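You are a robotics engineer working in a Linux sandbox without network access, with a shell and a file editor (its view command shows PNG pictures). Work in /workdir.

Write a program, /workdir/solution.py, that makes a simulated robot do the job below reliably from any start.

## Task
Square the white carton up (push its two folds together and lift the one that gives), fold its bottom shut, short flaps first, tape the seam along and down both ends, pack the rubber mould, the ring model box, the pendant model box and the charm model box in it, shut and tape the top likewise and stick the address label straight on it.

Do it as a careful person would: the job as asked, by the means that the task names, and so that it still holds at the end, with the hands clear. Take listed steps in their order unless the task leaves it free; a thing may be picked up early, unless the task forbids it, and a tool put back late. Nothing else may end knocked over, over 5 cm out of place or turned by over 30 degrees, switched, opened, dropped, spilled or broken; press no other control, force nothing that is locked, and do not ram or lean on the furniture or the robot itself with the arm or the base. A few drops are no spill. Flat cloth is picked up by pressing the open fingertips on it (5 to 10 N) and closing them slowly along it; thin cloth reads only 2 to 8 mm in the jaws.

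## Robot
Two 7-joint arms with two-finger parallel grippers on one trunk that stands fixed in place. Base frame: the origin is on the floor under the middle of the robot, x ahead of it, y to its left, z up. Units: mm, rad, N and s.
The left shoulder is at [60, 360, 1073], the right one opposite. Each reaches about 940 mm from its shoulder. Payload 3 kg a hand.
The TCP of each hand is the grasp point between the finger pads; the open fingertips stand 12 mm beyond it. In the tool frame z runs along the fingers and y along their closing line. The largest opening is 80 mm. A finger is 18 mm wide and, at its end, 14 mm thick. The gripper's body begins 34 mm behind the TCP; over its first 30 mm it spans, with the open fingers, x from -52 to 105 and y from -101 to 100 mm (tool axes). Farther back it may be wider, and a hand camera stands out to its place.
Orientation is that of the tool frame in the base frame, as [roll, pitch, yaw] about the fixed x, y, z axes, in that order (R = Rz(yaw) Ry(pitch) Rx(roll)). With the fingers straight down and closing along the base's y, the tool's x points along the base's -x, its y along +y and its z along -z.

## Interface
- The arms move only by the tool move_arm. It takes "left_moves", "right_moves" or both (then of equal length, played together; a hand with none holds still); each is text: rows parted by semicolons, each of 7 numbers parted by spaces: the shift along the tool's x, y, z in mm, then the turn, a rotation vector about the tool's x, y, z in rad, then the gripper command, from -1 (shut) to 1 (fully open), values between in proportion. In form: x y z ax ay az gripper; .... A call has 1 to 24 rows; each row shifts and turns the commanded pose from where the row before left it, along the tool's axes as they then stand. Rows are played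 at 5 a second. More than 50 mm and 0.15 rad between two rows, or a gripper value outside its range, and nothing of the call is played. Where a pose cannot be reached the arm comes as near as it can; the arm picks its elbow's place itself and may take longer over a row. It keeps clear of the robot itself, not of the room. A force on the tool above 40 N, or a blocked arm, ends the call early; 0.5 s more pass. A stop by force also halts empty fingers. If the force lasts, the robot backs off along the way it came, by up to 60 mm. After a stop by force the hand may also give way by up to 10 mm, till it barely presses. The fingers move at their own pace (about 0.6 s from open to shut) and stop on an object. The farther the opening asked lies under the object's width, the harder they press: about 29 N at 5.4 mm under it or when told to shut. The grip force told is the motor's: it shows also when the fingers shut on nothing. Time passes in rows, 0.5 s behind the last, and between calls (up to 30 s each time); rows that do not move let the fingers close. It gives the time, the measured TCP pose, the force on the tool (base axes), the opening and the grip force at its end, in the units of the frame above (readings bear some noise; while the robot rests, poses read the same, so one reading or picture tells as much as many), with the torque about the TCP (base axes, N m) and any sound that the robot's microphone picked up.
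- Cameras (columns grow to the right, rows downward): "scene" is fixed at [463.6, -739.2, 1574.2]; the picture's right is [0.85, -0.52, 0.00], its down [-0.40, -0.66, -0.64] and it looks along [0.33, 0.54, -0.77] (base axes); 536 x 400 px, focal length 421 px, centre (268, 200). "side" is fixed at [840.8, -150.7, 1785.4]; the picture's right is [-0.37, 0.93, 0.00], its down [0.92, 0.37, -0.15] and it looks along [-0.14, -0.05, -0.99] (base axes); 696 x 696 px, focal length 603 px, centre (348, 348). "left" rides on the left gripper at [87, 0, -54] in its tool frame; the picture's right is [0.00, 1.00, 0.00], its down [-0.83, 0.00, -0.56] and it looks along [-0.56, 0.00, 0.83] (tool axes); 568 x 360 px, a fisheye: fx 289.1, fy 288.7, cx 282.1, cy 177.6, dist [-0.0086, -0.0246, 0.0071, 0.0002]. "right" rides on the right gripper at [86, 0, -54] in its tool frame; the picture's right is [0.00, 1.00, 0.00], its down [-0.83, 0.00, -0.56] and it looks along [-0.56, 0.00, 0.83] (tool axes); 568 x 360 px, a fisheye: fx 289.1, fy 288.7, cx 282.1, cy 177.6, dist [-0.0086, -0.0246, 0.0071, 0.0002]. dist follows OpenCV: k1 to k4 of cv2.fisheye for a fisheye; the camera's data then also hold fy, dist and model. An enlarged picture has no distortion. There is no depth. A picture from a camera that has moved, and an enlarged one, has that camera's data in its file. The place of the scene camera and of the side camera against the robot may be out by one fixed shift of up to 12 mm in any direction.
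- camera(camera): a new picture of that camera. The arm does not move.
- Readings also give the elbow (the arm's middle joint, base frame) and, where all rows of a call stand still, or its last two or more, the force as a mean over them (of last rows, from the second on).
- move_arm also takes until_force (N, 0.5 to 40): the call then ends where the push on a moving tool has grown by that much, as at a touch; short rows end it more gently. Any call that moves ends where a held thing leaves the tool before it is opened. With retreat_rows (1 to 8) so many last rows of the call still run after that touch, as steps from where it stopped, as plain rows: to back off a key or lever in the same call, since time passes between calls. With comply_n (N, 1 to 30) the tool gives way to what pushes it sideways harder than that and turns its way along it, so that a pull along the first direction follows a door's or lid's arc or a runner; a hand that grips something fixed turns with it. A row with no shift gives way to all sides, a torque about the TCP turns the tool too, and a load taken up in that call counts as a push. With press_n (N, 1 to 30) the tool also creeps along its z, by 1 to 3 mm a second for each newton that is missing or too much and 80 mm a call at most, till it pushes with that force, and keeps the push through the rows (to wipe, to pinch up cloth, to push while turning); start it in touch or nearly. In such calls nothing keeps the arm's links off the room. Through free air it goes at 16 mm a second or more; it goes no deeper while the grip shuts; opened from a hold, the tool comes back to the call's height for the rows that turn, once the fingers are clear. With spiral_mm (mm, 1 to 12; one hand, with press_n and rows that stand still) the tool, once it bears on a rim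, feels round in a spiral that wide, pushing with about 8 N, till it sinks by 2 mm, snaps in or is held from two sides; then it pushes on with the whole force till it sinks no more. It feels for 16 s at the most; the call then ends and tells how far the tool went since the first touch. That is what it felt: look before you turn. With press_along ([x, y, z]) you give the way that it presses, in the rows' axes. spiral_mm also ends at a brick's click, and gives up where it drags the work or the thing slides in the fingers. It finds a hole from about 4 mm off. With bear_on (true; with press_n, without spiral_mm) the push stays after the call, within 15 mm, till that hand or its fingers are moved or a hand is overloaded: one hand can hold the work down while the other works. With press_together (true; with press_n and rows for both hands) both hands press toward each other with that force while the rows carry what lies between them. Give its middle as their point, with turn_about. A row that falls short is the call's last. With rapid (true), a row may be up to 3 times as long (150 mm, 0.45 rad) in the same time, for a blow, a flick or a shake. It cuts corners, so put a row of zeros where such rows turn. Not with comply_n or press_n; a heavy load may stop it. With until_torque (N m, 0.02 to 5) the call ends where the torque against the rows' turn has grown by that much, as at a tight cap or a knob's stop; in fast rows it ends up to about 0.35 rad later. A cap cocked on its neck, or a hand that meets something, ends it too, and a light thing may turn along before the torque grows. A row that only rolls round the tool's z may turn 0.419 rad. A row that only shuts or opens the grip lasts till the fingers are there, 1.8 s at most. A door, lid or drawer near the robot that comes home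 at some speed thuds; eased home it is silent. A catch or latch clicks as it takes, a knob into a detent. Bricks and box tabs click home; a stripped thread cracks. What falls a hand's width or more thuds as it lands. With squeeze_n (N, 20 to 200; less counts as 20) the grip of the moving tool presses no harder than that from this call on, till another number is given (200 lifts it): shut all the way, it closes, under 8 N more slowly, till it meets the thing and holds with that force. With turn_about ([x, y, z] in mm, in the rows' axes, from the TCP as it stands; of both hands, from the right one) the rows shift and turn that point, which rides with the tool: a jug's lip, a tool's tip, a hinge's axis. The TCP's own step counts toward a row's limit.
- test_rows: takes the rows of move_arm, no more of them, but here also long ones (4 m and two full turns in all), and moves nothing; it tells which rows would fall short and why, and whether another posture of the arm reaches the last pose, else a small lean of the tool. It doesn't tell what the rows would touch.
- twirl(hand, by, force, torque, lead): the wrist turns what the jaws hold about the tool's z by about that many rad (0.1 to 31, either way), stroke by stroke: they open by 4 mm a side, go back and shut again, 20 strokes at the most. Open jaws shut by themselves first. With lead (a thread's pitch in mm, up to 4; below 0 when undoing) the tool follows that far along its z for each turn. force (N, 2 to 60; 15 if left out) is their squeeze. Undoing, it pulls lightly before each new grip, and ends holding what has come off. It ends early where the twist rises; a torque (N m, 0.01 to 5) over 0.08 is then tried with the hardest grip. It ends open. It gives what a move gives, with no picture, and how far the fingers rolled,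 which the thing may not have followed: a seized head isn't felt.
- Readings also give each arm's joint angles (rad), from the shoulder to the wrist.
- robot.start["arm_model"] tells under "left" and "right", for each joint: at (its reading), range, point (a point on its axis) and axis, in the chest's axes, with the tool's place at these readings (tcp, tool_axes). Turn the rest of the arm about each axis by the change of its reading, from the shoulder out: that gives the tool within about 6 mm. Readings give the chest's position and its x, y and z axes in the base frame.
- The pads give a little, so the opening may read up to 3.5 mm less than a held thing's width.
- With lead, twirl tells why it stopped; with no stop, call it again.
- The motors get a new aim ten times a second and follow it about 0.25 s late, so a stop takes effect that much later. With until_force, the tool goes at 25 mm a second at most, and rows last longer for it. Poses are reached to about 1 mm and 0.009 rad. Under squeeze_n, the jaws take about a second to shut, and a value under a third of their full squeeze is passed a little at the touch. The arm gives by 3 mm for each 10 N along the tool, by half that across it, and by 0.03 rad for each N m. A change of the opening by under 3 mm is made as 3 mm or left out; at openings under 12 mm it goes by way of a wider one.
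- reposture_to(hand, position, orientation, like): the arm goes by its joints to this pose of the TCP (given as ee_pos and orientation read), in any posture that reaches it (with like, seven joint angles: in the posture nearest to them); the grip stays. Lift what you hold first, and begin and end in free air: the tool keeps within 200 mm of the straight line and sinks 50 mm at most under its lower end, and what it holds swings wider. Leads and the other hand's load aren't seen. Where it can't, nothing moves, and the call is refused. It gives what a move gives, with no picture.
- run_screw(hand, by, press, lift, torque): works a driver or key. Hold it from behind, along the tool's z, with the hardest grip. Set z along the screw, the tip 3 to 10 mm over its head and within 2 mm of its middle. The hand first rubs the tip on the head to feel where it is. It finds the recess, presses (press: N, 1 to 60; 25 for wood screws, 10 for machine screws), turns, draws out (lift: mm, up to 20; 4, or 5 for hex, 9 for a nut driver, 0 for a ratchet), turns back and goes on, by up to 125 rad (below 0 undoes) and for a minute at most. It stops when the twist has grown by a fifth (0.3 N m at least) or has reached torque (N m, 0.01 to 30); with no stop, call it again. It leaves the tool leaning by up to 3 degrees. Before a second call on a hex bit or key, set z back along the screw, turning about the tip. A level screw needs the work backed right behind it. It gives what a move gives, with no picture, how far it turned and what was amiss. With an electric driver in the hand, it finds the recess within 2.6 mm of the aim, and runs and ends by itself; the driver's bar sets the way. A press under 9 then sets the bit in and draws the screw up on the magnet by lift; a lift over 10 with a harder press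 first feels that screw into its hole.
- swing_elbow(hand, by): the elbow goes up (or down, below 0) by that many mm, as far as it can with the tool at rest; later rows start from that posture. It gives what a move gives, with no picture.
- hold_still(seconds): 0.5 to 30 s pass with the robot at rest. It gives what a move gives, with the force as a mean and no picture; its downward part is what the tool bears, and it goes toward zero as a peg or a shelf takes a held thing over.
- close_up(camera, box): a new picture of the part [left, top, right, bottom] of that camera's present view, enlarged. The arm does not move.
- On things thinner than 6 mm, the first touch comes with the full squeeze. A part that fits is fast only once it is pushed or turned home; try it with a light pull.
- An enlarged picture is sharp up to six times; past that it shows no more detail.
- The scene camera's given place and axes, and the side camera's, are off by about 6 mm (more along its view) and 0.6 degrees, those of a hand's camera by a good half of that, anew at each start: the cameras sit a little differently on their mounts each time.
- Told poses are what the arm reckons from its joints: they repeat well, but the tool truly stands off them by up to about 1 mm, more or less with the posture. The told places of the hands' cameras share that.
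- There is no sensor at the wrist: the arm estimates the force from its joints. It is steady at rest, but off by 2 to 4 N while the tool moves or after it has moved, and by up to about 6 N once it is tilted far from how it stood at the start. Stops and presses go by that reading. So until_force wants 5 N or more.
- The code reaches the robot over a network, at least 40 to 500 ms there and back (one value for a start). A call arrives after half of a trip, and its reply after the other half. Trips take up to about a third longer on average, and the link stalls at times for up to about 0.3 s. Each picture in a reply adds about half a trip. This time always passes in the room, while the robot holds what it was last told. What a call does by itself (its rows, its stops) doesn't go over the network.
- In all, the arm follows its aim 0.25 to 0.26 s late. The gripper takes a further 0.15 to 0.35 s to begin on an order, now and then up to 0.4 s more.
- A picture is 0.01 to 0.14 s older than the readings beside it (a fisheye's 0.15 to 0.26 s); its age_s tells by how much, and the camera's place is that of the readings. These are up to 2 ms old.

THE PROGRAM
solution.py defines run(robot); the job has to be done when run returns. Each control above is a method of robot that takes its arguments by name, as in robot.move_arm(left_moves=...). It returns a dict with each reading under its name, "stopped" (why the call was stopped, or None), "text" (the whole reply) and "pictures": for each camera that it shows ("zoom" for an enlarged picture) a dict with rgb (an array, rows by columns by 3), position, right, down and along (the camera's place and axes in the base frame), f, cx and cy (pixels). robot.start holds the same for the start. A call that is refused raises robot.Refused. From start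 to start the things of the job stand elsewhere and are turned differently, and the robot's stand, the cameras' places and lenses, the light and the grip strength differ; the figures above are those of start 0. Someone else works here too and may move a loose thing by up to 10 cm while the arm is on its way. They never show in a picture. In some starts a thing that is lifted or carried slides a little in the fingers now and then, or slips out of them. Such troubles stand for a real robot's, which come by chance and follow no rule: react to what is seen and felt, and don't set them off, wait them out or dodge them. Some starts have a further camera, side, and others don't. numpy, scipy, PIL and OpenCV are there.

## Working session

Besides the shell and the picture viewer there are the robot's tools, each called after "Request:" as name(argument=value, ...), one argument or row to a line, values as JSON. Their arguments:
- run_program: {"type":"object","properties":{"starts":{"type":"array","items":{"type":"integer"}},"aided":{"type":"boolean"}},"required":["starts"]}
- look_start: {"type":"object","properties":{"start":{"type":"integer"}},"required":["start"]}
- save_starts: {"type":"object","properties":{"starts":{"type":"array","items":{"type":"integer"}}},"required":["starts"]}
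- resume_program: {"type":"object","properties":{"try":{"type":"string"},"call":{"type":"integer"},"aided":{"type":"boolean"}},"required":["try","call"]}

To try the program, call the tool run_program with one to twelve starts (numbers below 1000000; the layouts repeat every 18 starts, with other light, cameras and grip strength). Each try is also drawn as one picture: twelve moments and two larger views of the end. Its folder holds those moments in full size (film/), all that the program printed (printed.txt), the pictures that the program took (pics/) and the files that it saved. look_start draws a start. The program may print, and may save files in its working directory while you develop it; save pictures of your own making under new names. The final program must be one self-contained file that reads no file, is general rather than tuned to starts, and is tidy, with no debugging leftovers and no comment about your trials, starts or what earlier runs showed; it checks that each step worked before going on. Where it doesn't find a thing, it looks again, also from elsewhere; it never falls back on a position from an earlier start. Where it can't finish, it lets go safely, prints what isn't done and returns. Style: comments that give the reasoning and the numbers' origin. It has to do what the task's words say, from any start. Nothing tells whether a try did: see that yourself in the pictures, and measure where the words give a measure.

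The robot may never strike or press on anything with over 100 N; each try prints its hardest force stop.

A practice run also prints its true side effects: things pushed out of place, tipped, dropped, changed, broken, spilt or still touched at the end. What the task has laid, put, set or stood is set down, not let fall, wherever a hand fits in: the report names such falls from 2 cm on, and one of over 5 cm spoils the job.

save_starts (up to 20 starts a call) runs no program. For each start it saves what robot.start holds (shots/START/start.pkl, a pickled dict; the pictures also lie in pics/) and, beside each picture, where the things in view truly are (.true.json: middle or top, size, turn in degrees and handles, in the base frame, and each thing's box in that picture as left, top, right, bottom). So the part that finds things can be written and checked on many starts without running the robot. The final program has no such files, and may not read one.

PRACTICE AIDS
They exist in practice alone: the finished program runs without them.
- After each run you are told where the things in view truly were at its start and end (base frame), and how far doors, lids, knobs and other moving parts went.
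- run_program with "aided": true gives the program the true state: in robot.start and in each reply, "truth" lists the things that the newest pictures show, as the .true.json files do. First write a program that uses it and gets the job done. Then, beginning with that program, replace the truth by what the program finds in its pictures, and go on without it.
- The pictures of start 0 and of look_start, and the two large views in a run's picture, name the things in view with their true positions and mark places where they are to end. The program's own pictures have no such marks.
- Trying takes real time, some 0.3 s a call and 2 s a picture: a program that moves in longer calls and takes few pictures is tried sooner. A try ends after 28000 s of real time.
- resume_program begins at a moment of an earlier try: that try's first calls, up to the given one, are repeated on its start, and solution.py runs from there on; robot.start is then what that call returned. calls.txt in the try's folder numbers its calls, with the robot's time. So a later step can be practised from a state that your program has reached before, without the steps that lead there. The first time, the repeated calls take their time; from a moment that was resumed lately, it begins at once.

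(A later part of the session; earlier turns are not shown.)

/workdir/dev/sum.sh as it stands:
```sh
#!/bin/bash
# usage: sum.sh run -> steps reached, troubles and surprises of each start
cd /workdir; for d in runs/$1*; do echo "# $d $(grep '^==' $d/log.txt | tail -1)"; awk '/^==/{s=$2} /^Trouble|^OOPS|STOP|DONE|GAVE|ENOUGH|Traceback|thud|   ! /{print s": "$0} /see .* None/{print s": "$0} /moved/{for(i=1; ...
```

Request:
run_program(
  starts=[2,11,15,16,17,10],
  aided=true,
)

```text
start 2: the program ran to its end; ended at 186 s after 106 calls; force stops 0; side effects: none; picture: runs/082_start2/film.png
truly, at the start (base frame, mm): white carton middle [540.0, -135.0, 742.0], turned -65.0 degrees; rubber mould middle [586.0, 121.0, 750.0], turned -176.0 degrees; white carton inside top [502.0, -153.0, 818.0], turned -65.0 degrees; ring model box middle [472.0, 45.0, 758.0], turned -29.0 degrees; pendant model box middle [541.0, 205.0, 755.0], turned 1.0 degrees; charm model box middle [476.0, 132.0, 755.0], turned 164.0 degrees; address label middle [700.0, 172.0, 815.0], turned -83.0 degrees; white carton back bottom flap middle [525.0, -308.0, 751.0], turned to 0.0 degrees (shut 90.0, open 0.0); white carton front bottom flap middle [462.0, -172.0, 742.0], turned to 0.0 degrees (shut 90.0, open 0.0); white carton left bottom flap middle [453.0, -143.0, 748.0], turned to 0.0 degrees (shut 90.0, open 0.0); white carton back wall middle [604.0, -271.0, 751.0], turned to 178.0 degrees (shut 90.0, open 0.0); white carton left wall middle [527.0, -108.0, 748.0], turned to 2.0 degrees (shut 90.0, open 0.0); label feeder middle [726.0, 175.0, 777.0], turned -83.0 degrees; white carton left top flap middle [602.0, -73.0, 748.0], turned to 0.0 degrees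 (shut 90.0, open 0.0); white carton back top flap middle [682.0, -234.0, 751.0], turned to 0.0 degrees (shut 90.0, open 0.0); white carton front top flap middle [618.0, -99.0, 742.0], turned to 0.0 degrees (shut 90.0, open 0.0)
truly, at the end (base frame, mm): white carton middle [541.0, -297.0, 743.0], turned -122.0 degrees; rubber mould middle [586.0, 121.0, 750.0], turned -176.0 degrees; white carton inside top [506.0, -275.0, 820.0], turned -122.0 degrees; ring model box middle [472.0, 45.0, 758.0], turned -29.0 degrees; pendant model box middle [541.0, 205.0, 755.0], turned 1.0 degrees; charm model box middle [476.0, 132.0, 755.0], turned 164.0 degrees; address label middle [700.0, 172.0, 815.0], turned -83.0 degrees; white carton back wall middle [533.0, -312.0, 895.0], turned to 96.5 degrees (shut 90.0, open 0.0); white carton back bottom flap middle [460.0, -266.0, 896.0], turned to 0.0 degrees (shut 90.0, open 0.0); white carton right wall middle [480.0, -395.0, 819.0], turned to 83.5 degrees (shut 90.0, open 0.0); white carton back top flap middle [606.0, -357.0, 894.0], turned to 0.0 degrees (shut 90.0, open 0.0); white carton right bottom flap middle [410.0, -351.0, 819.0], turned to -0.0 degrees (shut 90.0, open 0.0); white carton right top flap middle [550.0, -438.0, 818.0], turned to -0.0 degrees (shut 90.0, open 0.0); white carton left bottom flap middle [518.0, -192.0, 818.0], turned to 35.6 degrees (shut 90.0, open 0.0); white carton left wall middle [594.0, -214.0, 819.0], turned to 83.5 degrees (shut 90.0, open 0.0); white carton left top flap middle [663.0, -257.0, 818.0], turned to 0.0 degrees (shut 90.0, open 0.0)
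truly, parts that move: white carton back bottom flap turns from 90 (shut) to 0 (open) degrees: 0 at the start, 0 to 0 on the way, 0 at the end; white carton front bottom flap turns from 90 (shut) to 0 (open) degrees: 0 at the start, -1.6 to 0 on the way, -1.6 at the end; white carton left bottom flap turns from 90 (shut) to 0 (open) degrees: 0 at the start, 0 to 71.7 on the way, 35.6 at the end; white carton back wall turns from 90 (shut) to 0 (open) degrees: 178 at the start, 79.9 to 178 on the way, 96.5 at the end; white carton left wall turns from 90 (shut) to 0 (open) degrees: 2 at the start, 2 to 100.1 on the way, 83.5 at the end; white carton left top flap turns from 90 (shut) to 0 (open) degrees: 0 at the start, 0 to 0 on the way, 0 at the end; white carton back top flap turns from 90 (shut) to 0 (open) degrees: 0 at the start, 0 to 0 on the way, 0 at the end; white carton front top flap turns from 90 (shut) to 0 (open) degrees: 0 at the start, 0 to 0.3 on the way, 0.3 at the end

start 11: the program ran to its end; ended at 186 s after 107 calls; force stops 0; side effects: none; picture: runs/082_start11/film.png
truly, at the start (base frame, mm): white carton middle [552.0, -180.0, 742.0], turned -96.0 degrees; rubber mould middle [607.0, -11.0, 750.0], turned 109.0 degrees; white carton inside top [510.0, -176.0, 818.0], turned -96.0 degrees; ring model box middle [544.0, 78.0, 758.0], turned -142.0 degrees; pendant model box middle [510.0, 238.0, 755.0], turned -22.0 degrees; charm model box middle [652.0, 116.0, 755.0], turned -1.0 degrees; address label middle [777.0, 49.0, 815.0], turned -83.0 degrees; white carton back wall middle [536.0, -329.0, 751.0], turned to 178.0 degrees (shut 90.0, open 0.0); white carton back top flap middle [622.0, -338.0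, 751.0], turned to 0.0 degrees (shut 90.0, open 0.0); white carton right wall middle [533.0, -359.0, 744.0], turned to 2.0 degrees (shut 90.0, open 0.0); white carton right top flap middle [615.0, -368.0, 744.0], turned to -0.0 degrees (shut 90.0, open 0.0); white carton back bottom flap middle [450.0, -320.0, 751.0], turned to 0.0 degrees (shut 90.0, open 0.0); white carton right bottom flap middle [451.0, -351.0, 744.0], turned to -0.0 degrees (shut 90.0, open 0.0); white carton front top flap middle [638.0, -189.0, 742.0], turned to 0.0 degrees (shut 90.0, open 0.0); white carton left wall middle [555.0, -150.0, 748.0], turned to 2.0 degrees (shut 90.0, open 0.0); white carton left top flap middle [637.0, -159.0, 748.0], turned to 0.0 degrees (shut 90.0, open 0.0)
truly, at the end (base frame, mm): white carton middle [532.0, -299.0, 742.0], turned -101.0 degrees; rubber mould middle [607.0, -11.0, 750.0], turned 109.0 degrees; white carton inside top [491.0, -290.0, 819.0], turned -101.0 degrees; ring model box middle [544.0, 78.0, 758.0], turned -142.0 degrees; pendant model box middle [510.0, 238.0, 755.0], turned -22.0 degrees; charm model box middle [652.0, 116.0, 755.0], turned -1.0 degrees; address label middle [777.0, 49.0, 815.0], turned -83.0 degrees; white carton back wall middle [530.0, -308.0, 895.0], turned to 93.5 degrees (shut 90.0, open 0.0); white carton back bottom flap middle [446.0, -291.0, 895.0], turned to 0.0 degrees (shut 90.0, open 0.0); white carton right wall middle [510.0, -408.0, 819.0], turned to 86.5 degrees (shut 90.0, open 0.0); white carton back top flap middle [615.0, -325.0, 895.0], turned to 0.0 degrees (shut 90.0, open 0.0); white carton right bottom flap middle [429.0, -392.0, 818.0], turned to -0.0 degrees (shut 90.0, open 0.0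); white carton right top flap middle [591.0, -424.0, 818.0], turned to -0.0 degrees (shut 90.0, open 0.0); white carton left bottom flap middle [479.0, -214.0, 817.0], turned to 50.8 degrees (shut 90.0, open 0.0); white carton left wall middle [552.0, -199.0, 819.0], turned to 86.5 degrees (shut 90.0, open 0.0); white carton left top flap middle [633.0, -215.0, 819.0], turned to 0.0 degrees (shut 90.0, open 0.0)
truly, parts that move: white carton back wall turns from 90 (shut) to 0 (open) degrees: 178 at the start, 81.4 to 178 on the way, 93.5 at the end; white carton back top flap turns from 90 (shut) to 0 (open) degrees: 0 at the start, 0 to 0 on the way, 0 at the end; white carton right wall turns from 90 (shut) to 0 (open) degrees: 2 at the start, 2 to 98.6 on the way, 86.5 at the end; white carton right top flap turns from 90 (shut) to 0 (open) degrees: -0 at the start, -0 to -0 on the way, -0 at the end; white carton back bottom flap turns from 90 (shut) to 0 (open) degrees: 0 at the start, 0 to 0 on the way, 0 at the end; white carton right bottom flap turns from 90 (shut) to 0 (open) degrees: -0 at the start, -0 to -0 on the way, -0 at the end; white carton front top flap turns from 90 (shut) to 0 (open) degrees: 0 at the start, 0 to 0.1 on the way, 0.1 at the end; white carton left wall turns from 90 (shut) to 0 (open) degrees: 2 at the start, 2 to 98.6 on the way, 86.5 at the end

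start 15: the program ran to its end; ended at 267 s after 136 calls; force stops 0; side effects: none; picture: runs/082_start15/film.png
truly, at the start (base frame, mm): white carton middle [738.0, -282.0, 742.0], turned -111.0 degrees; rubber mould middle [703.0, -53.0, 750.0], turned -41.0 degrees; white carton inside top [699.0, -267.0, 818.0], turned -111.0 degrees; ring model box middle [623.0, 55.0, 758.0], turned 133.0 degrees; pendant model box middle [736.0, 79.0, 755.0], turned 118.0 degrees; charm model box middle [681.0, 209.0, 755.0], turned -141.0 degrees; address label middle [856.0, 33.0, 815.0], turned -87.0 degrees; white carton back bottom flap middle [604.0, -391.0, 751.0], turned to 0.0 degrees (shut 90.0, open 0.0); white carton front bottom flap middle [658.0, -251.0, 742.0], turned to 0.0 degrees (shut 90.0, open 0.0); white carton left bottom flap middle [672.0, -224.0, 748.0], turned to 0.0 degrees (shut 90.0, open 0.0); white carton right bottom flap middle [597.0, -421.0, 744.0], turned to -0.0 degrees (shut 90.0, open 0.0); white carton back wall middle [685.0, -422.0, 751.0], turned to 178.0 degrees (shut 90.0, open 0.0); white carton left wall middle [749.0, -254.0, 748.0], turned to 2.0 degrees (shut 90.0, open 0.0); white carton right wall middle [674.0, -450.0, 744.0], turned to 2.0 degrees (shut 90.0, open 0.0); white carton back top flap middle [766.0, -453.0, 751.0], turned to 0.0 degrees (shut 90.0, open 0.0); white carton front top flap middle [819.0, -313.0, 742.0], turned to 0.0 degrees (shut 90.0, open 0.0)
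truly, at the end (base frame, mm): white carton middle [630.0, -287.0, 742.0], turned -98.0 degrees; rubber mould middle [801.0, 231.0, 750.0], turned -40.0 degrees; white carton inside top [588.0, -281.0, 819.0], turned -98.0 degrees; ring model box middle [623.0, 55.0, 758.0], turned 133.0 degrees; pendant model box middle [736.0, 79.0, 755.0], turned 118.0 degrees; charm model box middle [681.0, 209.0, 755.0], turned -141.0 degrees; address label middle [856.0, 33.0, 815.0], turned -87.0 degrees; white carton back wall middle [629.0, -295.0, 895.0], turned to 93.4 degrees (shut 90.0, open 0.0); white carton back bottom flap middle [543.0, -284.0, 895.0], turned to 0.0 degrees (shut 90.0, open 0.0); white carton right wall middle [615.0, -397.0, 819.0], turned to 86.6 degrees (shut 90.0, open 0.0); white carton back top flap middle [714.0, -307.0, 895.0], turned to 0.0 degrees (shut 90.0, open 0.0); white carton right bottom flap middle [533.0, -386.0, 818.0], turned to -0.0 degrees (shut 90.0, open 0.0); white carton right top flap middle [697.0, -408.0, 818.0], turned to -0.0 degrees (shut 90.0, open 0.0); white carton left bottom flap middle [572.0, -206.0, 817.0], turned to 52.6 degrees (shut 90.0, open 0.0); white carton left wall middle [643.0, -185.0, 819.0], turned to 86.6 degrees (shut 90.0, open 0.0); white carton front bottom flap middle [544.0, -276.0, 742.0], turned to -0.2 degrees (shut 90.0, open 0.0)
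truly, parts that move: white carton back bottom flap turns from 90 (shut) to 0 (open) degrees: 0 at the start, 0 to 0 on the way, 0 at the end; white carton front bottom flap turns from 90 (shut) to 0 (open) degrees: 0 at the start, -0.2 to 0.1 on the way, -0.2 at the end; white carton left bottom flap turns from 90 (shut) to 0 (open) degrees: 0 at the start, 0 to 104.1 on the way, 52.6 at the end; white carton right bottom flap turns from 90 (shut) to 0 (open) degrees: -0 at the start, -0 to -0 on the way, -0 at the end; white carton back wall turns from 90 (shut) to 0 (open) degrees: 178 at the start, 79.8 to 178 on the way, 93.4 at the end; white carton left wall turns from 90 (shut) to 0 (open) degrees: 2 at the start, 2 to 100.2 on the way, 86.6 at the end; white carton right wall turns from 90 (shut) to 0 (open) degrees: 2 at the start, 2 to 100.2 on the way, 86.6 at the end; white carton back top flap turns from 90 (shut) to 0 (open) degrees: 0 at the start, 0 to 0 on the way, 0 at the end

start 16: the program ran to its end; ended at 226 s after 133 calls; force stops 0; side effects: none; picture: runs/082_start16/film.png
truly, at the start (base frame, mm): white carton middle [653.0, -147.0, 742.0], turned -98.0 degrees; rubber mould middle [626.0, 67.0, 750.0], turned -31.0 degrees; white carton inside top [611.0, -141.0, 818.0], turned -98.0 degrees; ring model box middle [531.0, 50.0, 758.0], turned -2.0 degrees; pendant model box middle [579.0, 242.0, 755.0], turned 57.0 degrees; charm model box middle [487.0, 177.0, 755.0], turned 126.0 degrees; address label middle [744.0, 157.0, 815.0], turned -95.0 degrees; white carton back bottom flap middle [546.0, -284.0, 751.0], turned to 0.0 degrees (shut 90.0, open 0.0); white carton front bottom flap middle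 [568.0, -135.0, 742.0], turned to 0.0 degrees (shut 90.0, open 0.0); white carton left bottom flap middle [576.0, -106.0, 748.0], turned to 0.0 degrees (shut 90.0, open 0.0); white carton right bottom flap middle [546.0, -314.0, 744.0], turned to -0.0 degrees (shut 90.0, open 0.0); white carton back wall middle [632.0, -296.0, 751.0], turned to 178.0 degrees (shut 90.0, open 0.0); white carton left wall middle [657.0, -118.0, 748.0], turned to 2.0 degrees (shut 90.0, open 0.0); white carton right wall middle [628.0, -326.0, 744.0], turned to 2.0 degrees (shut 90.0, open 0.0); white carton back top flap middle [717.0, -308.0, 751.0], turned to 0.0 degrees (shut 90.0, open 0.0); white carton front top flap middle [739.0, -160.0, 742.0], turned to 0.0 degrees (shut 90.0, open 0.0)
truly, at the end (base frame, mm): white carton middle [583.0, -317.0, 742.0], turned -124.0 degrees; rubber mould middle [626.0, 67.0, 750.0], turned -31.0 degrees; white carton inside top [548.0, -294.0, 819.0], turned -124.0 degrees; ring model box middle [531.0, 50.0, 758.0], turned -2.0 degrees; pendant model box middle [579.0, 242.0, 755.0], turned 57.0 degrees; charm model box middle [487.0, 177.0, 755.0], turned 126.0 degrees; address label middle [744.0, 157.0, 815.0], turned -95.0 degrees; white carton back bottom flap middle [505.0, -280.0, 896.0], turned to 0.0 degrees (shut 90.0, open 0.0); white carton back wall middle [576.0, -329.0, 895.0], turned to 95.2 degrees (shut 90.0, open 0.0); white carton right wall middle [519.0, -411.0, 819.0], turned to 84.8 degrees (shut 90.0, open 0.0); white carton back top flap middle [647.0, -378.0, 895.0], turned to 0.0 degrees (shut 90.0, open 0.0); white carton right top flap middle [587.0, -458.0, 818.0], turned to -0.0 degrees (shut 90.0, open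 0.0); white carton right bottom flap middle [451.0, -365.0, 819.0], turned to -0.0 degrees (shut 90.0, open 0.0); white carton left bottom flap middle [565.0, -213.0, 817.0], turned to 39.6 degrees (shut 90.0, open 0.0); white carton left wall middle [640.0, -235.0, 819.0], turned to 84.8 degrees (shut 90.0, open 0.0); white carton left top flap middle [708.0, -282.0, 819.0], turned to 0.0 degrees (shut 90.0, open 0.0)
truly, parts that move: white carton back bottom flap turns from 90 (shut) to 0 (open) degrees: 0 at the start, 0 to 0 on the way, 0 at the end; white carton front bottom flap turns from 90 (shut) to 0 (open) degrees: 0 at the start, -1 to 0 on the way, -1 at the end; white carton left bottom flap turns from 90 (shut) to 0 (open) degrees: 0 at the start, 0 to 77.3 on the way, 39.6 at the end; white carton right bottom flap turns from 90 (shut) to 0 (open) degrees: -0 at the start, -0 to -0 on the way, -0 at the end; white carton back wall turns from 90 (shut) to 0 (open) degrees: 178 at the start, 79.1 to 178 on the way, 95.2 at the end; white carton left wall turns from 90 (shut) to 0 (open) degrees: 2 at the start, 2 to 100.9 on the way, 84.8 at the end; white carton right wall turns from 90 (shut) to 0 (open) degrees: 2 at the start, 2 to 100.9 on the way, 84.8 at the end; white carton back top flap turns from 90 (shut) to 0 (open) degrees: 0 at the start, 0 to 0 on the way, 0 at the end

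start 17: the program ran to its end; ended at 185 s after 103 calls; force stops 0; side effects: none; picture: runs/082_start17/film.png
truly, at the start (base frame, mm): white carton middle [654.0, -116.0, 742.0], turned -85.0 degrees; rubber mould middle [621.0, 177.0, 750.0], turned -73.0 degrees; white carton inside top [612.0, -120.0, 818.0], turned -85.0 degrees; ring model box middle [472.0, 141.0, 758.0], turned -6.0 degrees; pendant model box middle [503.0, 363.0, 755.0], turned 83.0 degrees; charm model box middle [641.0, 387.0, 755.0], turned 125.0 degrees; address label middle [775.0, 150.0, 815.0], turned -86.0 degrees; white carton back wall middle [668.0, -265.0, 751.0], turned to 178.0 degrees (shut 90.0, open 0.0); white carton left wall middle [651.0, -86.0, 748.0], turned to 2.0 degrees (shut 90.0, open 0.0); white carton back bottom flap middle [582.0, -273.0, 751.0], turned to 0.0 degrees (shut 90.0, open 0.0); white carton front bottom flap middle [568.0, -124.0, 742.0], turned to 0.0 degrees (shut 90.0, open 0.0); white carton left bottom flap middle [569.0, -94.0, 748.0], turned to 0.0 degrees (shut 90.0, open 0.0); white carton left top flap middle [733.0, -78.0, 748.0], turned to 0.0 degrees (shut 90.0, open 0.0); white carton back top flap middle [754.0, -257.0, 751.0], turned to 0.0 degrees (shut 90.0, open 0.0); white carton front top flap middle [740.0, -108.0, 742.0], turned to 0.0 degrees (shut 90.0, open 0.0); label feeder middle [801.0, 152.0, 777.0], turned -86.0 degrees
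truly, at the end (base frame, mm): white carton middle [596.0, -213.0, 743.0], turned -104.0 degrees; rubber mould middle [621.0, 177.0, 750.0], turned -73.0 degrees; ring model box middle [472.0, 141.0, 758.0], turned -6.0 degrees; pendant model box middle [503.0, 363.0, 755.0], turned 83.0 degrees; charm model box middle [641.0, 387.0, 755.0], turned 125.0 degrees; address label middle [775.0, 150.0, 815.0], turned -86.0 degrees; white carton back wall middle [594.0, -229.0, 895.0], turned to 96.0 degrees (shut 90.0, open 0.0); white carton back bottom flap middle [510.0, -208.0, 896.0], turned to 0.0 degrees (shut 90.0, open 0.0); white carton right wall middle [569.0, -325.0, 819.0], turned to 84.0 degrees (shut 90.0, open 0.0); white carton back top flap middle [677.0, -249.0, 895.0], turned to 0.0 degrees (shut 90.0, open 0.0); white carton right bottom flap middle [489.0, -305.0, 820.0], turned to -0.0 degrees (shut 90.0, open 0.0); white carton right top flap middle [650.0, -344.0, 818.0], turned to -0.0 degrees (shut 90.0, open 0.0); white carton left bottom flap middle [542.0, -122.0, 818.0], turned to 37.8 degrees (shut 90.0, open 0.0); white carton left wall middle [620.0, -117.0, 819.0], turned to 84.0 degrees (shut 90.0, open 0.0); white carton left top flap middle [700.0, -137.0, 819.0], turned to 0.0 degrees (shut 90.0, open 0.0); white carton front bottom flap middle [512.0, -193.0, 742.0], turned to -1.5 degrees (shut 90.0, open 0.0)
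truly, parts that move: white carton back wall turns from 90 (shut) to 0 (open) degrees: 178 at the start, 81.1 to 178 on the way, 96 at the end; white carton left wall turns from 90 (shut) to 0 (open) degrees: 2 at the start, 2 to 98.9 on the way, 84 at the end; white carton back bottom flap turns from 90 (shut) to 0 (open) degrees: 0 at the start, 0 to 0 on the way, 0 at the end; white carton front bottom flap turns from 90 (shut) to 0 (open) degrees: 0 at the start, -1.5 to 0 on the way, -1.5 at the end; white carton left bottom flap turns from 90 (shut) to 0 (open) degrees: 0 at the start, 0 to 75.5 on the way, 37.8 at the end; white carton left top flap turns from 90 (shut) to 0 (open) degrees: 0 at the start, 0 to 0 on the way, 0 at the end; white carton back top flap turns from 90 (shut) to 0 (open) degrees: 0 at the start, 0 to 0 on the way, 0 at the end; white carton front top flap turns from 90 (shut) to 0 (open) degrees: 0 at the start, 0 to 0.2 on the way, 0.2 at the end

start 10: the program ran to its end; ended at 326 s after 184 calls; force stops 1, the hardest at 57 N; side effects: none; picture: runs/082_start10/film.png
truly, at the start (base frame, mm): white carton middle [652.0, -209.0, 742.0], turned -97.0 degrees; rubber mould middle [643.0, 147.0, 750.0], turned 69.0 degrees; white carton inside top [610.0, -204.0, 818.0], turned -97.0 degrees; ring model box middle [468.0, -210.0, 758.0], turned 70.0 degrees; pendant model box middle [528.0, 21.0, 755.0], turned -179.0 degrees; charm model box middle [401.0, -49.0, 755.0], turned 125.0 degrees; address label middle [665.0, -14.0, 815.0], turned -71.0 degrees; white carton back bottom flap middle [548.0, -347.0, 751.0], turned to 0.0 degrees (shut 90.0, open 0.0); white carton right bottom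 flap middle [549.0, -378.0, 744.0], turned to -0.0 degrees (shut 90.0, open 0.0); label feeder middle [690.0, -6.0, 777.0], turned -71.0 degrees; white carton front bottom flap middle [566.0, -199.0, 742.0], turned to 0.0 degrees (shut 90.0, open 0.0); white carton back wall middle [634.0, -358.0, 751.0], turned to 178.0 degrees (shut 90.0, open 0.0); white carton left bottom flap middle [573.0, -169.0, 748.0], turned to 0.0 degrees (shut 90.0, open 0.0); white carton right wall middle [631.0, -388.0, 744.0], turned to 2.0 degrees (shut 90.0, open 0.0); white carton left wall middle [655.0, -179.0, 748.0], turned to 2.0 degrees (shut 90.0, open 0.0); white carton back top flap middle [720.0, -368.0, 751.0], turned to 0.0 degrees (shut 90.0, open 0.0)
truly, at the end (base frame, mm): white carton middle [467.0, -131.0, 743.0], turned -105.0 degrees; rubber mould middle [643.0, 147.0, 750.0], turned 69.0 degrees; white carton inside top [427.0, -120.0, 820.0], turned -105.0 degrees; ring model box middle [440.0, 230.0, 758.0], turned 73.0 degrees; pendant model box middle [721.0, 231.0, 755.0], turned -179.0 degrees; charm model box middle [780.0, 129.0, 755.0], turned 80.0 degrees; address label middle [665.0, -14.0, 815.0], turned -71.0 degrees; white carton back wall middle [464.0, -147.0, 896.0], turned to 96.5 degrees (shut 90.0, open 0.0); white carton back bottom flap middle [381.0, -126.0, 896.0], turned to 0.0 degrees (shut 90.0, open 0.0); white carton right wall middle [439.0, -242.0, 819.0], turned to 83.5 degrees (shut 90.0, open 0.0); white carton back top flap middle [548.0, -169.0, 895.0], turned to 0.0 degrees (shut 90.0, open 0.0); white carton right bottom flap middle [359.0, -222.0, 820.0], turned to -0.0 degrees (shut 90.0, open 0.0); white carton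 right top flap middle [519.0, -263.0, 818.0], turned to -0.0 degrees (shut 90.0, open 0.0); white carton left bottom flap middle [415.0, -39.0, 818.0], turned to 36.5 degrees (shut 90.0, open 0.0); white carton left wall middle [493.0, -36.0, 820.0], turned to 83.5 degrees (shut 90.0, open 0.0); white carton left top flap middle [573.0, -56.0, 819.0], turned to 0.0 degrees (shut 90.0, open 0.0)
truly, parts that move: white carton back bottom flap turns from 90 (shut) to 0 (open) degrees: 0 at the start, 0 to 0 on the way, 0 at the end; white carton right bottom flap turns from 90 (shut) to 0 (open) degrees: -0 at the start, -0 to -0 on the way, -0 at the end; white carton front bottom flap turns from 90 (shut) to 0 (open) degrees: 0 at the start, -1.7 to 0 on the way, -1.7 at the end; white carton back wall turns from 90 (shut) to 0 (open) degrees: 178 at the start, 81.3 to 178 on the way, 96.5 at the end; white carton left bottom flap turns from 90 (shut) to 0 (open) degrees: 0 at the start, 0 to 73.2 on the way, 36.5 at the end; white carton right wall turns from 90 (shut) to 0 (open) degrees: 2 at the start, 2 to 98.7 on the way, 83.5 at the end; white carton left wall turns from 90 (shut) to 0 (open) degrees: 2 at the start, 2 to 98.7 on the way, 83.5 at the end; white carton back top flap turns from 90 (shut) to 0 (open) degrees: 0 at the start, 0 to 0 on the way, 0 at the end
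```

```bash
cd /workdir && dev/sum.sh 082
```

```text
# runs/082_start10 == 1 square the carton up #44 t=76
0:    STOP stopped in row 17 (right hand): the force on the tool passed its limit at 57 N (the readings are from after the stop); the commanded pose i
1:   see carton #159 [ 449.2 -145.7  818.4] -97.1 moved 15.2 0.0 q98/1 sk88.4 [-1.  1.  1. -4.] TRUE [ 448.5 -145.   818.8] y-97.0 sk[88.4]  
1:   see carton #177 [ 466.7 -140.1  818.4] -105.1 moved 17.5 8.2 q98/1 sk88.7 [-0.  1. 36. -3.] TRUE [ 466.5 -140.5  818.5] y-105.0 sk[88.7] lb37 
1: #182 Traceback (most recent call last):
# runs/082_start11 == 1 square the carton up #42 t=70
1: #105 Traceback (most recent call last):
# runs/082_start15 == 1 square the carton up #42 t=78
1:   see carton #113 [ 629.8 -291.9  818.4] -97.2 moved 14.1 0.2 q98/1 sk89.9 [ 6. -1. -0. -1.] TRUE [ 628.8 -289.   818.8] y-97.0 sk[89.7]  
1: #134 Traceback (most recent call last):
# runs/082_start16 == 1 square the carton up #42 t=70
1:   see carton #94 [ 540.9 -324.8  818.6] -108.1 moved 16.0 0.2 q97/1 sk89.7 [ 3. -1. -0. -2.] TRUE [ 541.5 -324.5  818.8] y-108.0 sk[89.5]  
1:   see carton #110 [ 561.9 -324.9  818.6] -116.6 moved 21.0 8.4 q97/1 sk88.0 [-1.  0. 35. -2.] TRUE [ 560.  -325.5  818.5] y-117.0 sk[88.0] lb35 
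1:   see carton #126 [ 579.6 -326.2  818.6] -124.8 moved 16.7 8.2 q94/1 sk89.3 [-1.  1. 40. -2.] TRUE [ 578.5 -325.5  818.5] y-125.0 sk[89.2] lb40 
1: #131 Traceback (most recent call last):
# runs/082_start17 == 1 square the carton up #42 t=71
1:   see carton #82 [ 579.5 -223.1  818.5] -95.5 moved 12.1 0.1 q98/1 sk90.1 [ 4. -0. -1. -1.] TRUE [ 578.2 -222.5  818.8] y-96.0 sk[89.7]  
1:   see carton #96 [ 598.7 -220.3  818.5] -103.6 moved 19.4 8.1 q95/1 sk88.2 [-2.  1. 37. -2.] TRUE [ 595.5 -219.   818.5] y-104.0 sk[88.3] lb38 
1: #101 Traceback (most recent call last):
# runs/082_start2 == 1 square the carton up #42 t=69
1:   see carton #86 [ 519.2 -301.7  818.7] -112.8 moved 15.0 0.5 q98/1 sk89.6 [ 0.  1. -1. -4.] TRUE [ 517.8 -301.2  818.8] y-113.0 sk[89.5]  
1:   see carton #99 [ 539.5 -304.3  818.7] -121.9 moved 20.4 9.1 q98/1 sk87.8 [-1.  1. 35. -3.] TRUE [ 537.5 -304.5  818.5] y-122.0 sk[87.8] lb36 
1: #104 Traceback (most recent call last):
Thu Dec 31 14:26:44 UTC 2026
```

```bash
cd /workdir && wc -l src/*.py dev/*.py && cat dev/dbg.py && cat dev/mk.sh && cat dev/sum.sh && cat dev/e1.py
```

```text
   174 src/a_geom.py
   307 src/b_arm.py
   268 src/c_sight.py
   255 src/d_paths.py
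   286 src/e_eyes.py
   135 src/f_sites.py
   542 src/g_job.py
     1 dev/armdata.py
    56 dev/base0.py
   113 dev/base1.py
   253 dev/base2.py
   139 dev/dbg.py
     8 dev/e0.py
     1 dev/e1.py
    14 dev/ed.py
    69 dev/fake.py
    16 dev/kin.py
    13 dev/mont.py
    76 dev/off.py
  2726 total
# ---- development hooks (never part of the final program)
import builtins, pickle, time, traceback
np.set_printoptions(suppress=True,linewidth=200,precision=2)
def print(*a):
    with open('log.txt','a') as f: builtins.print(*a,file=f)
DBG={'n':0,'truth':{},'hop':False}
_note=Rig.note
def note(s,r):
    _note(s,r)
    if r.get('heard'): print('   heard',r['heard'])
    if r['stopped'] and 'as was asked' not in r['stopped']: print('   STOP',r['stopped'][:150])
    for k,v in r.items():
        if 'out of reach' in k: print('   !',k,v)
Rig.note=note
_hop=Rig.hop
def hop(s,h,q):
    was=s.joints(h); t=s.reading['time']; d=np.abs(q-s.joints(h)).max(); ok=_hop(s,h,q); e=np.abs(q-s.joints(h)).max()
    if not ok or e>0.3 or DBG['hop'] or s.reading['time']-t>6: print('   hop',h,ok,'d%.2f err %.2f %.1fs'%(d,e,s.reading['time']-t),q,was,s.reading['text'][:s.reading['text'].find('time')][:200] if s.reading['time']-t>6 else '')
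    return ok
Rig.hop=hop
_init=Rig.__init__
def init(s,robot):
    if 'arm_model' not in robot.start:
        r=robot.hold_still(seconds=0.5); pics=robot.start.get('pictures'); robot.start.update(r); robot.start.update(ARM); robot.start['pictures']=pics
    _init(s,robot); DBG['rig']=s
    for h in HANDS:
        if s.reading[h+'_finger_force']>15: s.jaws[h]=0
Rig.__init__=init
def st(tag,hs=HANDS):
    s=DBG['rig']; print(tag,'t=%.0f'%s.reading['time'],' | '.join('%s p%s F%s o%.1f'%(h[0],s.pose(h).p.round(1),s.force(h),s.opening(h)) for h in hs))
def tr(tag='',more=(),T=None):
    T={t['name']:t for t in (T or DBG['rig'].reading.get('truth') or [])}; DBG['truth'].update(T); o=[]
    for n,t in sorted(T.items()):
        if 'now' in t and 'carton' in n:
            if abs(t['now'])>.5 and 'back wall' not in n and not ('right wall' in n and 'white carton left wall' in T): o.append(''.join(w[0] for w in n.replace('back','K').split()[2:])+'=%g'%(round(t['now'],1 if 'wall' in n else 0)+0))
        elif n=='white carton' or any(m in n for m in more): o.append('%s %s y%s t%s'%(n.split()[-1 if n=='white carton' else 0],[int(x) for x in t.get('centre',t.get('top'))],t['yaw'],t.get('tilt')))
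    print('  T',tag,' '.join(o)); return DBG['truth']
def dproj(c,P):
    d=np.asarray(P,float)-c['position']; x,y,z=d@c['right'],d@c['down'],d@c['along']
    if c.get('model')=='fisheye':
        r=np.hypot(x,y)+1e-9; t=np.arctan2(r,z)
        return np.stack([c['cx']+c['f']*t*x/r,c['cy']+c['fy']*t*y/r],-1)
    return np.stack([c['cx']+c['f']*x/z,c['cy']+c['f']*y/z],-1)
def snap(cam,name=None,P=None,rad=220,more=()):
    robot=DBG['rig'].robot; r=robot.camera(camera=cam); p=r['pictures'][cam]; T=r.get('truth')
    if P is not None:
        uv=dproj(p,P); k=rad/norm(P-p['position'])*p['f']; H,W=p['rgb'].shape[:2]
        try: p=robot.close_up(camera=cam,box=[int(max(0,uv[0]-k)),int(max(0,uv[1]-k)),int(min(W,uv[0]+k)),int(min(H,uv[1]+k))])['pictures']['zoom']
        except Exception as e: print('zoom',e)
    if name:
        im=p['rgb'][:,:,::-1]; DBG['n']+=1; name='v%02d_%s'%(DBG['n'],name)
        cv2.imwrite(name+'.png',im[::-1,::-1] if cam in HANDS else im); pickle.dump(dict(p,poses={h:(DBG['rig'].pose(h).p,DBG['rig'].pose(h).R) for h in HANDS},truth=T),open(name+'.pkl','wb'))
    return tr(name or '',more,T) if T else None
def campose(pos,target,right):
    al=unit(target-pos); r=unit(right-al*(right@al)); R=np.column_stack([r,np.cross(al,r),al])@np.array([[0,1,0],[-0.828,0,-0.561],[-0.561,0,0.828]])
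    R=Rotation.from_matrix(R).as_matrix(); return Pose(pos-R@[86.5,0,-54],R)
def truecarton(up):
    T=DBG['truth']; c=vec(*T['white carton']['centre']); a=T['white carton']['yaw']; u=turn(Z,a)@X; w=np.cross(Z,u)*-up
    th=[t['now'] for n,t in T.items() if n.endswith(('left wall','right wall'))]; th=th[0] if th else 90
    m=c+76.75*(u*cos(th)+w*sin(th)); return spot(m[0],m[1],740,wrap(a+30,180)-30)
def plain(o):
    if isinstance(o,Pose): return ('@P',o.p,o.R)
    if isinstance(o,dict): return {k:plain(v) for k,v in o.items()}
    if isinstance(o,list): return [plain(v) for v in o]
    return o
def unplain(o):
    if isinstance(o,tuple) and len(o)==3 and isinstance(o[0],str) and o[0]=='@P': return Pose(o[1],o[2])
    if isinstance(o,dict): return {k:unplain(v) for k,v in o.items()}
    if isinstance(o,list): return [unplain(v) for v in o]
    return o
SKIP={'robot','arms','reading','rig','eyes','planner','steps'}
def parts(job): return dict(job=job,rig=job.rig,eyes=job.eyes)
class Counted:
    def __init__(s,robot,n): s._r=robot; s.n=n; s.start=robot.start; s.Refused=robot.Refused
    def __getattr__(s,k):
        f=getattr(s._r,k)
        def g(**a):
            r=f(**a); s.n+=1; return r
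        return g
_site=Planner.site
def site(s,*a):
    t=time.time(); w,r=_site(s,*a); print('  site',r.p.round(),round(r.yaw),'same' if r is a[0] else '',np.round(getattr(s,'last',[0]),2),'%.0fs'%(time.time()-t)); return w,r
Planner.site=site
_shoot=Eyes.shoot
def shoot(s,h):
    r=s.rig.robot; got={}
    class R:
        def camera(_,**k): got.update(r.camera(**k)); return got
    s.rig.robot=R()
    try: p=_shoot(s,h)
    finally: s.rig.robot=r
    T=got.get('truth') or []; DBG['truth'].update({t['name']:t for t in T}); DBG['last']=T
    if KEEP: pickle.dump(dict(got['pictures'][h],hand=h,truth=T,reading={k:v for k,v in s.rig.reading.items() if k not in('pictures','truth')},eyes=plain({k:v for k,v in vars(s).items() if k not in SKIP}),room=s.rig.room,load=s.rig.load),open('shot_%04d.pkl'%r.n,'wb'))
    return p
Eyes.shoot=shoot
_fit=fit; SH=[]
def fit(*a):
    r=_fit(*a); SH.append(int(100*r[1])); return r
_rec=Eyes.recognise
def recognise(s,n,*a,**k):
    SH.clear(); was=s.places.get(n); r=_rec(s,n,*a,**k); t=DBG['truth'].get({'carton':'white carton'}.get(n,n))
    if 'leaflet' in s.rig.room and len(a[0])<8 or r is None: print('  see',n.split()[0],'#%d'%s.rig.robot.n,r and '%s %.1f'%(r.p.round(1),r.yaw),'moved %.1f %.1f'%tuple(r.gap(was)*(1,57.3)) if r and was else '','q%d/%d'%(max(SH+[0]),len(SH)),*(('sk%.1f'%s.skew,s.upper.round(),truestate()) if n=='carton' and s.skew else ()),'true %s %s'%(t['centre'],t['yaw']) if t and n!='carton' else '')
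    return r
Eyes.recognise=recognise
KEEP=True; UNTIL=99
def after(job): pass
def run(robot):
    import base64,zlib
    ck=pickle.loads(zlib.decompress(base64.b64decode(CK))) if CK else dict(i=0,n=0,state={})
    robot=Counted(robot,ck['n'])
    try:
        job=Job(robot); DBG['job']=job
        for k,v in ck['state'].items(): vars(parts(job)[k]).update(unplain(v))
        for i,(name,step) in list(enumerate(job.steps))[ck['i']:UNTIL]:
            t=time.time(); print('==',i,name,'#%d'%robot.n,'t=%.0f'%job.rig.reading['time']); DBG['oops']=0
            if not job.attempt(step): job.leave_off(); print('GAVE UP',name); return
            pickle.dump(dict(i=i+1,n=robot.n,state={k:plain({a:b for a,b in vars(o).items() if a not in SKIP}) for k,o in parts(job).items()}),open('ck_%02d.pkl'%(i+1),'wb'))
        UNTIL<99 or job.leave_off(); after(job); print('DONE #%d'%robot.n,'t=%.0f'%job.rig.reading['time'])
    except Enough: print('ENOUGH')
    except Exception: print('#%d'%robot.n,''.join(l for l in traceback.format_exc().splitlines(True) if '^^' not in l and 'File' not in l)[-900:]); st('fail'); snap('scene','fail',DBG['job'].eyes.places['carton'].p if 'carton' in DBG['job'].eyes.places else None,350)

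def truestate():
    T={t['name']:t for t in DBG.get('last',[])}; W={n.split()[2]:t for n,t in T.items() if n.endswith(' wall')}
    if not T: return ''
    if 'white carton' in T: W['front']=T['white carton']
    c=[(vec(*W[a]['centre'])+W[b]['centre'])/2 for a,b in (('left','right'),('front','back')) if a in W and b in W]
    return 'TRUE %s y%s sk%s %s'%((np.mean(c,0).round(1) if c else None),T.get('white carton',{}).get('yaw'),[t['now'] for n,t in W.items() if n in('left','right')][:1],' '.join(''.join(w[0] for w in n.replace('back','K').split()[2:4])+str(round(t['now'])) for n,t in sorted(T.items()) if n.endswith('flap') and abs(t['now'])>.9))

def gr(tag):
    rig=DBG['rig']; c=DBG['job'].carton; f=lambda P:c.inverse()@P@GUN_GRIP.inverse(); a,m=f(rig.aim['right']),f(rig.pose('right'))
    print(tag,'aim',(a.p-LID*Z).round(),'dev',(m.p-a.p).round(1),'sw %.0f'%np.degrees(np.arctan2(-m.R[0,0],-m.R[2,0])),'F',(rig.force('right')@c.R).round(1),'o%.1f'%rig.opening('right'),'L',(rig.force('left')@c.R).round())

class Enough(BaseException): pass
OOPS=3
def oops():
    import sys
    job=DBG['job']; print('OOPS #%d'%job.rig.robot.n,sys.exc_info()[0].__name__,'/'.join('%s'%f.name for f in traceback.extract_tb(sys.exc_info()[2])[1:])); st('fail')
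    snap('scene','fail',job.eyes.places['carton'].p if 'carton' in job.eyes.places else None,350); DBG['oops']+=1
    if DBG['oops']>=OOPS: raise Enough
#!/bin/bash
# usage: mk.sh [run-prefix step]  -> builds solution.py with debug hooks (dev/e1.py may override); prints the call to resume from
cd /workdir; cat src/*.py dev/armdata.py dev/dbg.py dev/e1.py > solution.py
python3 - "$@" <<'P' 
import sys,glob,pickle,zlib,base64
ck=None
if len(sys.argv)>2:
    f=glob.glob(f'runs/{sys.argv[1]}*/ck_{int(sys.argv[2]):02d}.pkl'); f=sorted(f,key=len)[0]; raw=open(f,'rb').read(); ck=base64.b64encode(zlib.compress(raw)).decode(); print(f,'call',pickle.loads(raw)['n'])
open('solution.py','a').write('\nCK=%r\n'%ck)
P
python3 -m py_compile solution.py
#!/bin/bash
# usage: sum.sh run -> steps reached, troubles and surprises of each start
cd /workdir; for d in runs/$1*; do echo "# $d $(grep '^==' $d/log.txt | tail -1)"; awk '/^==/{s=$2} /^Trouble|^OOPS|STOP|DONE|GAVE|ENOUGH|Traceback|thud|   ! /{print s": "$0} /see .* None/{print s": "$0} /moved/{for(i=1;i<NF;i++) if($i=="moved" && ($(i+1)>12||$(i+2)>6)) print s": "$0}' $d/log.txt | cut -c1-${CUT:-150} | head -${HEAD:-14}; done; date
```

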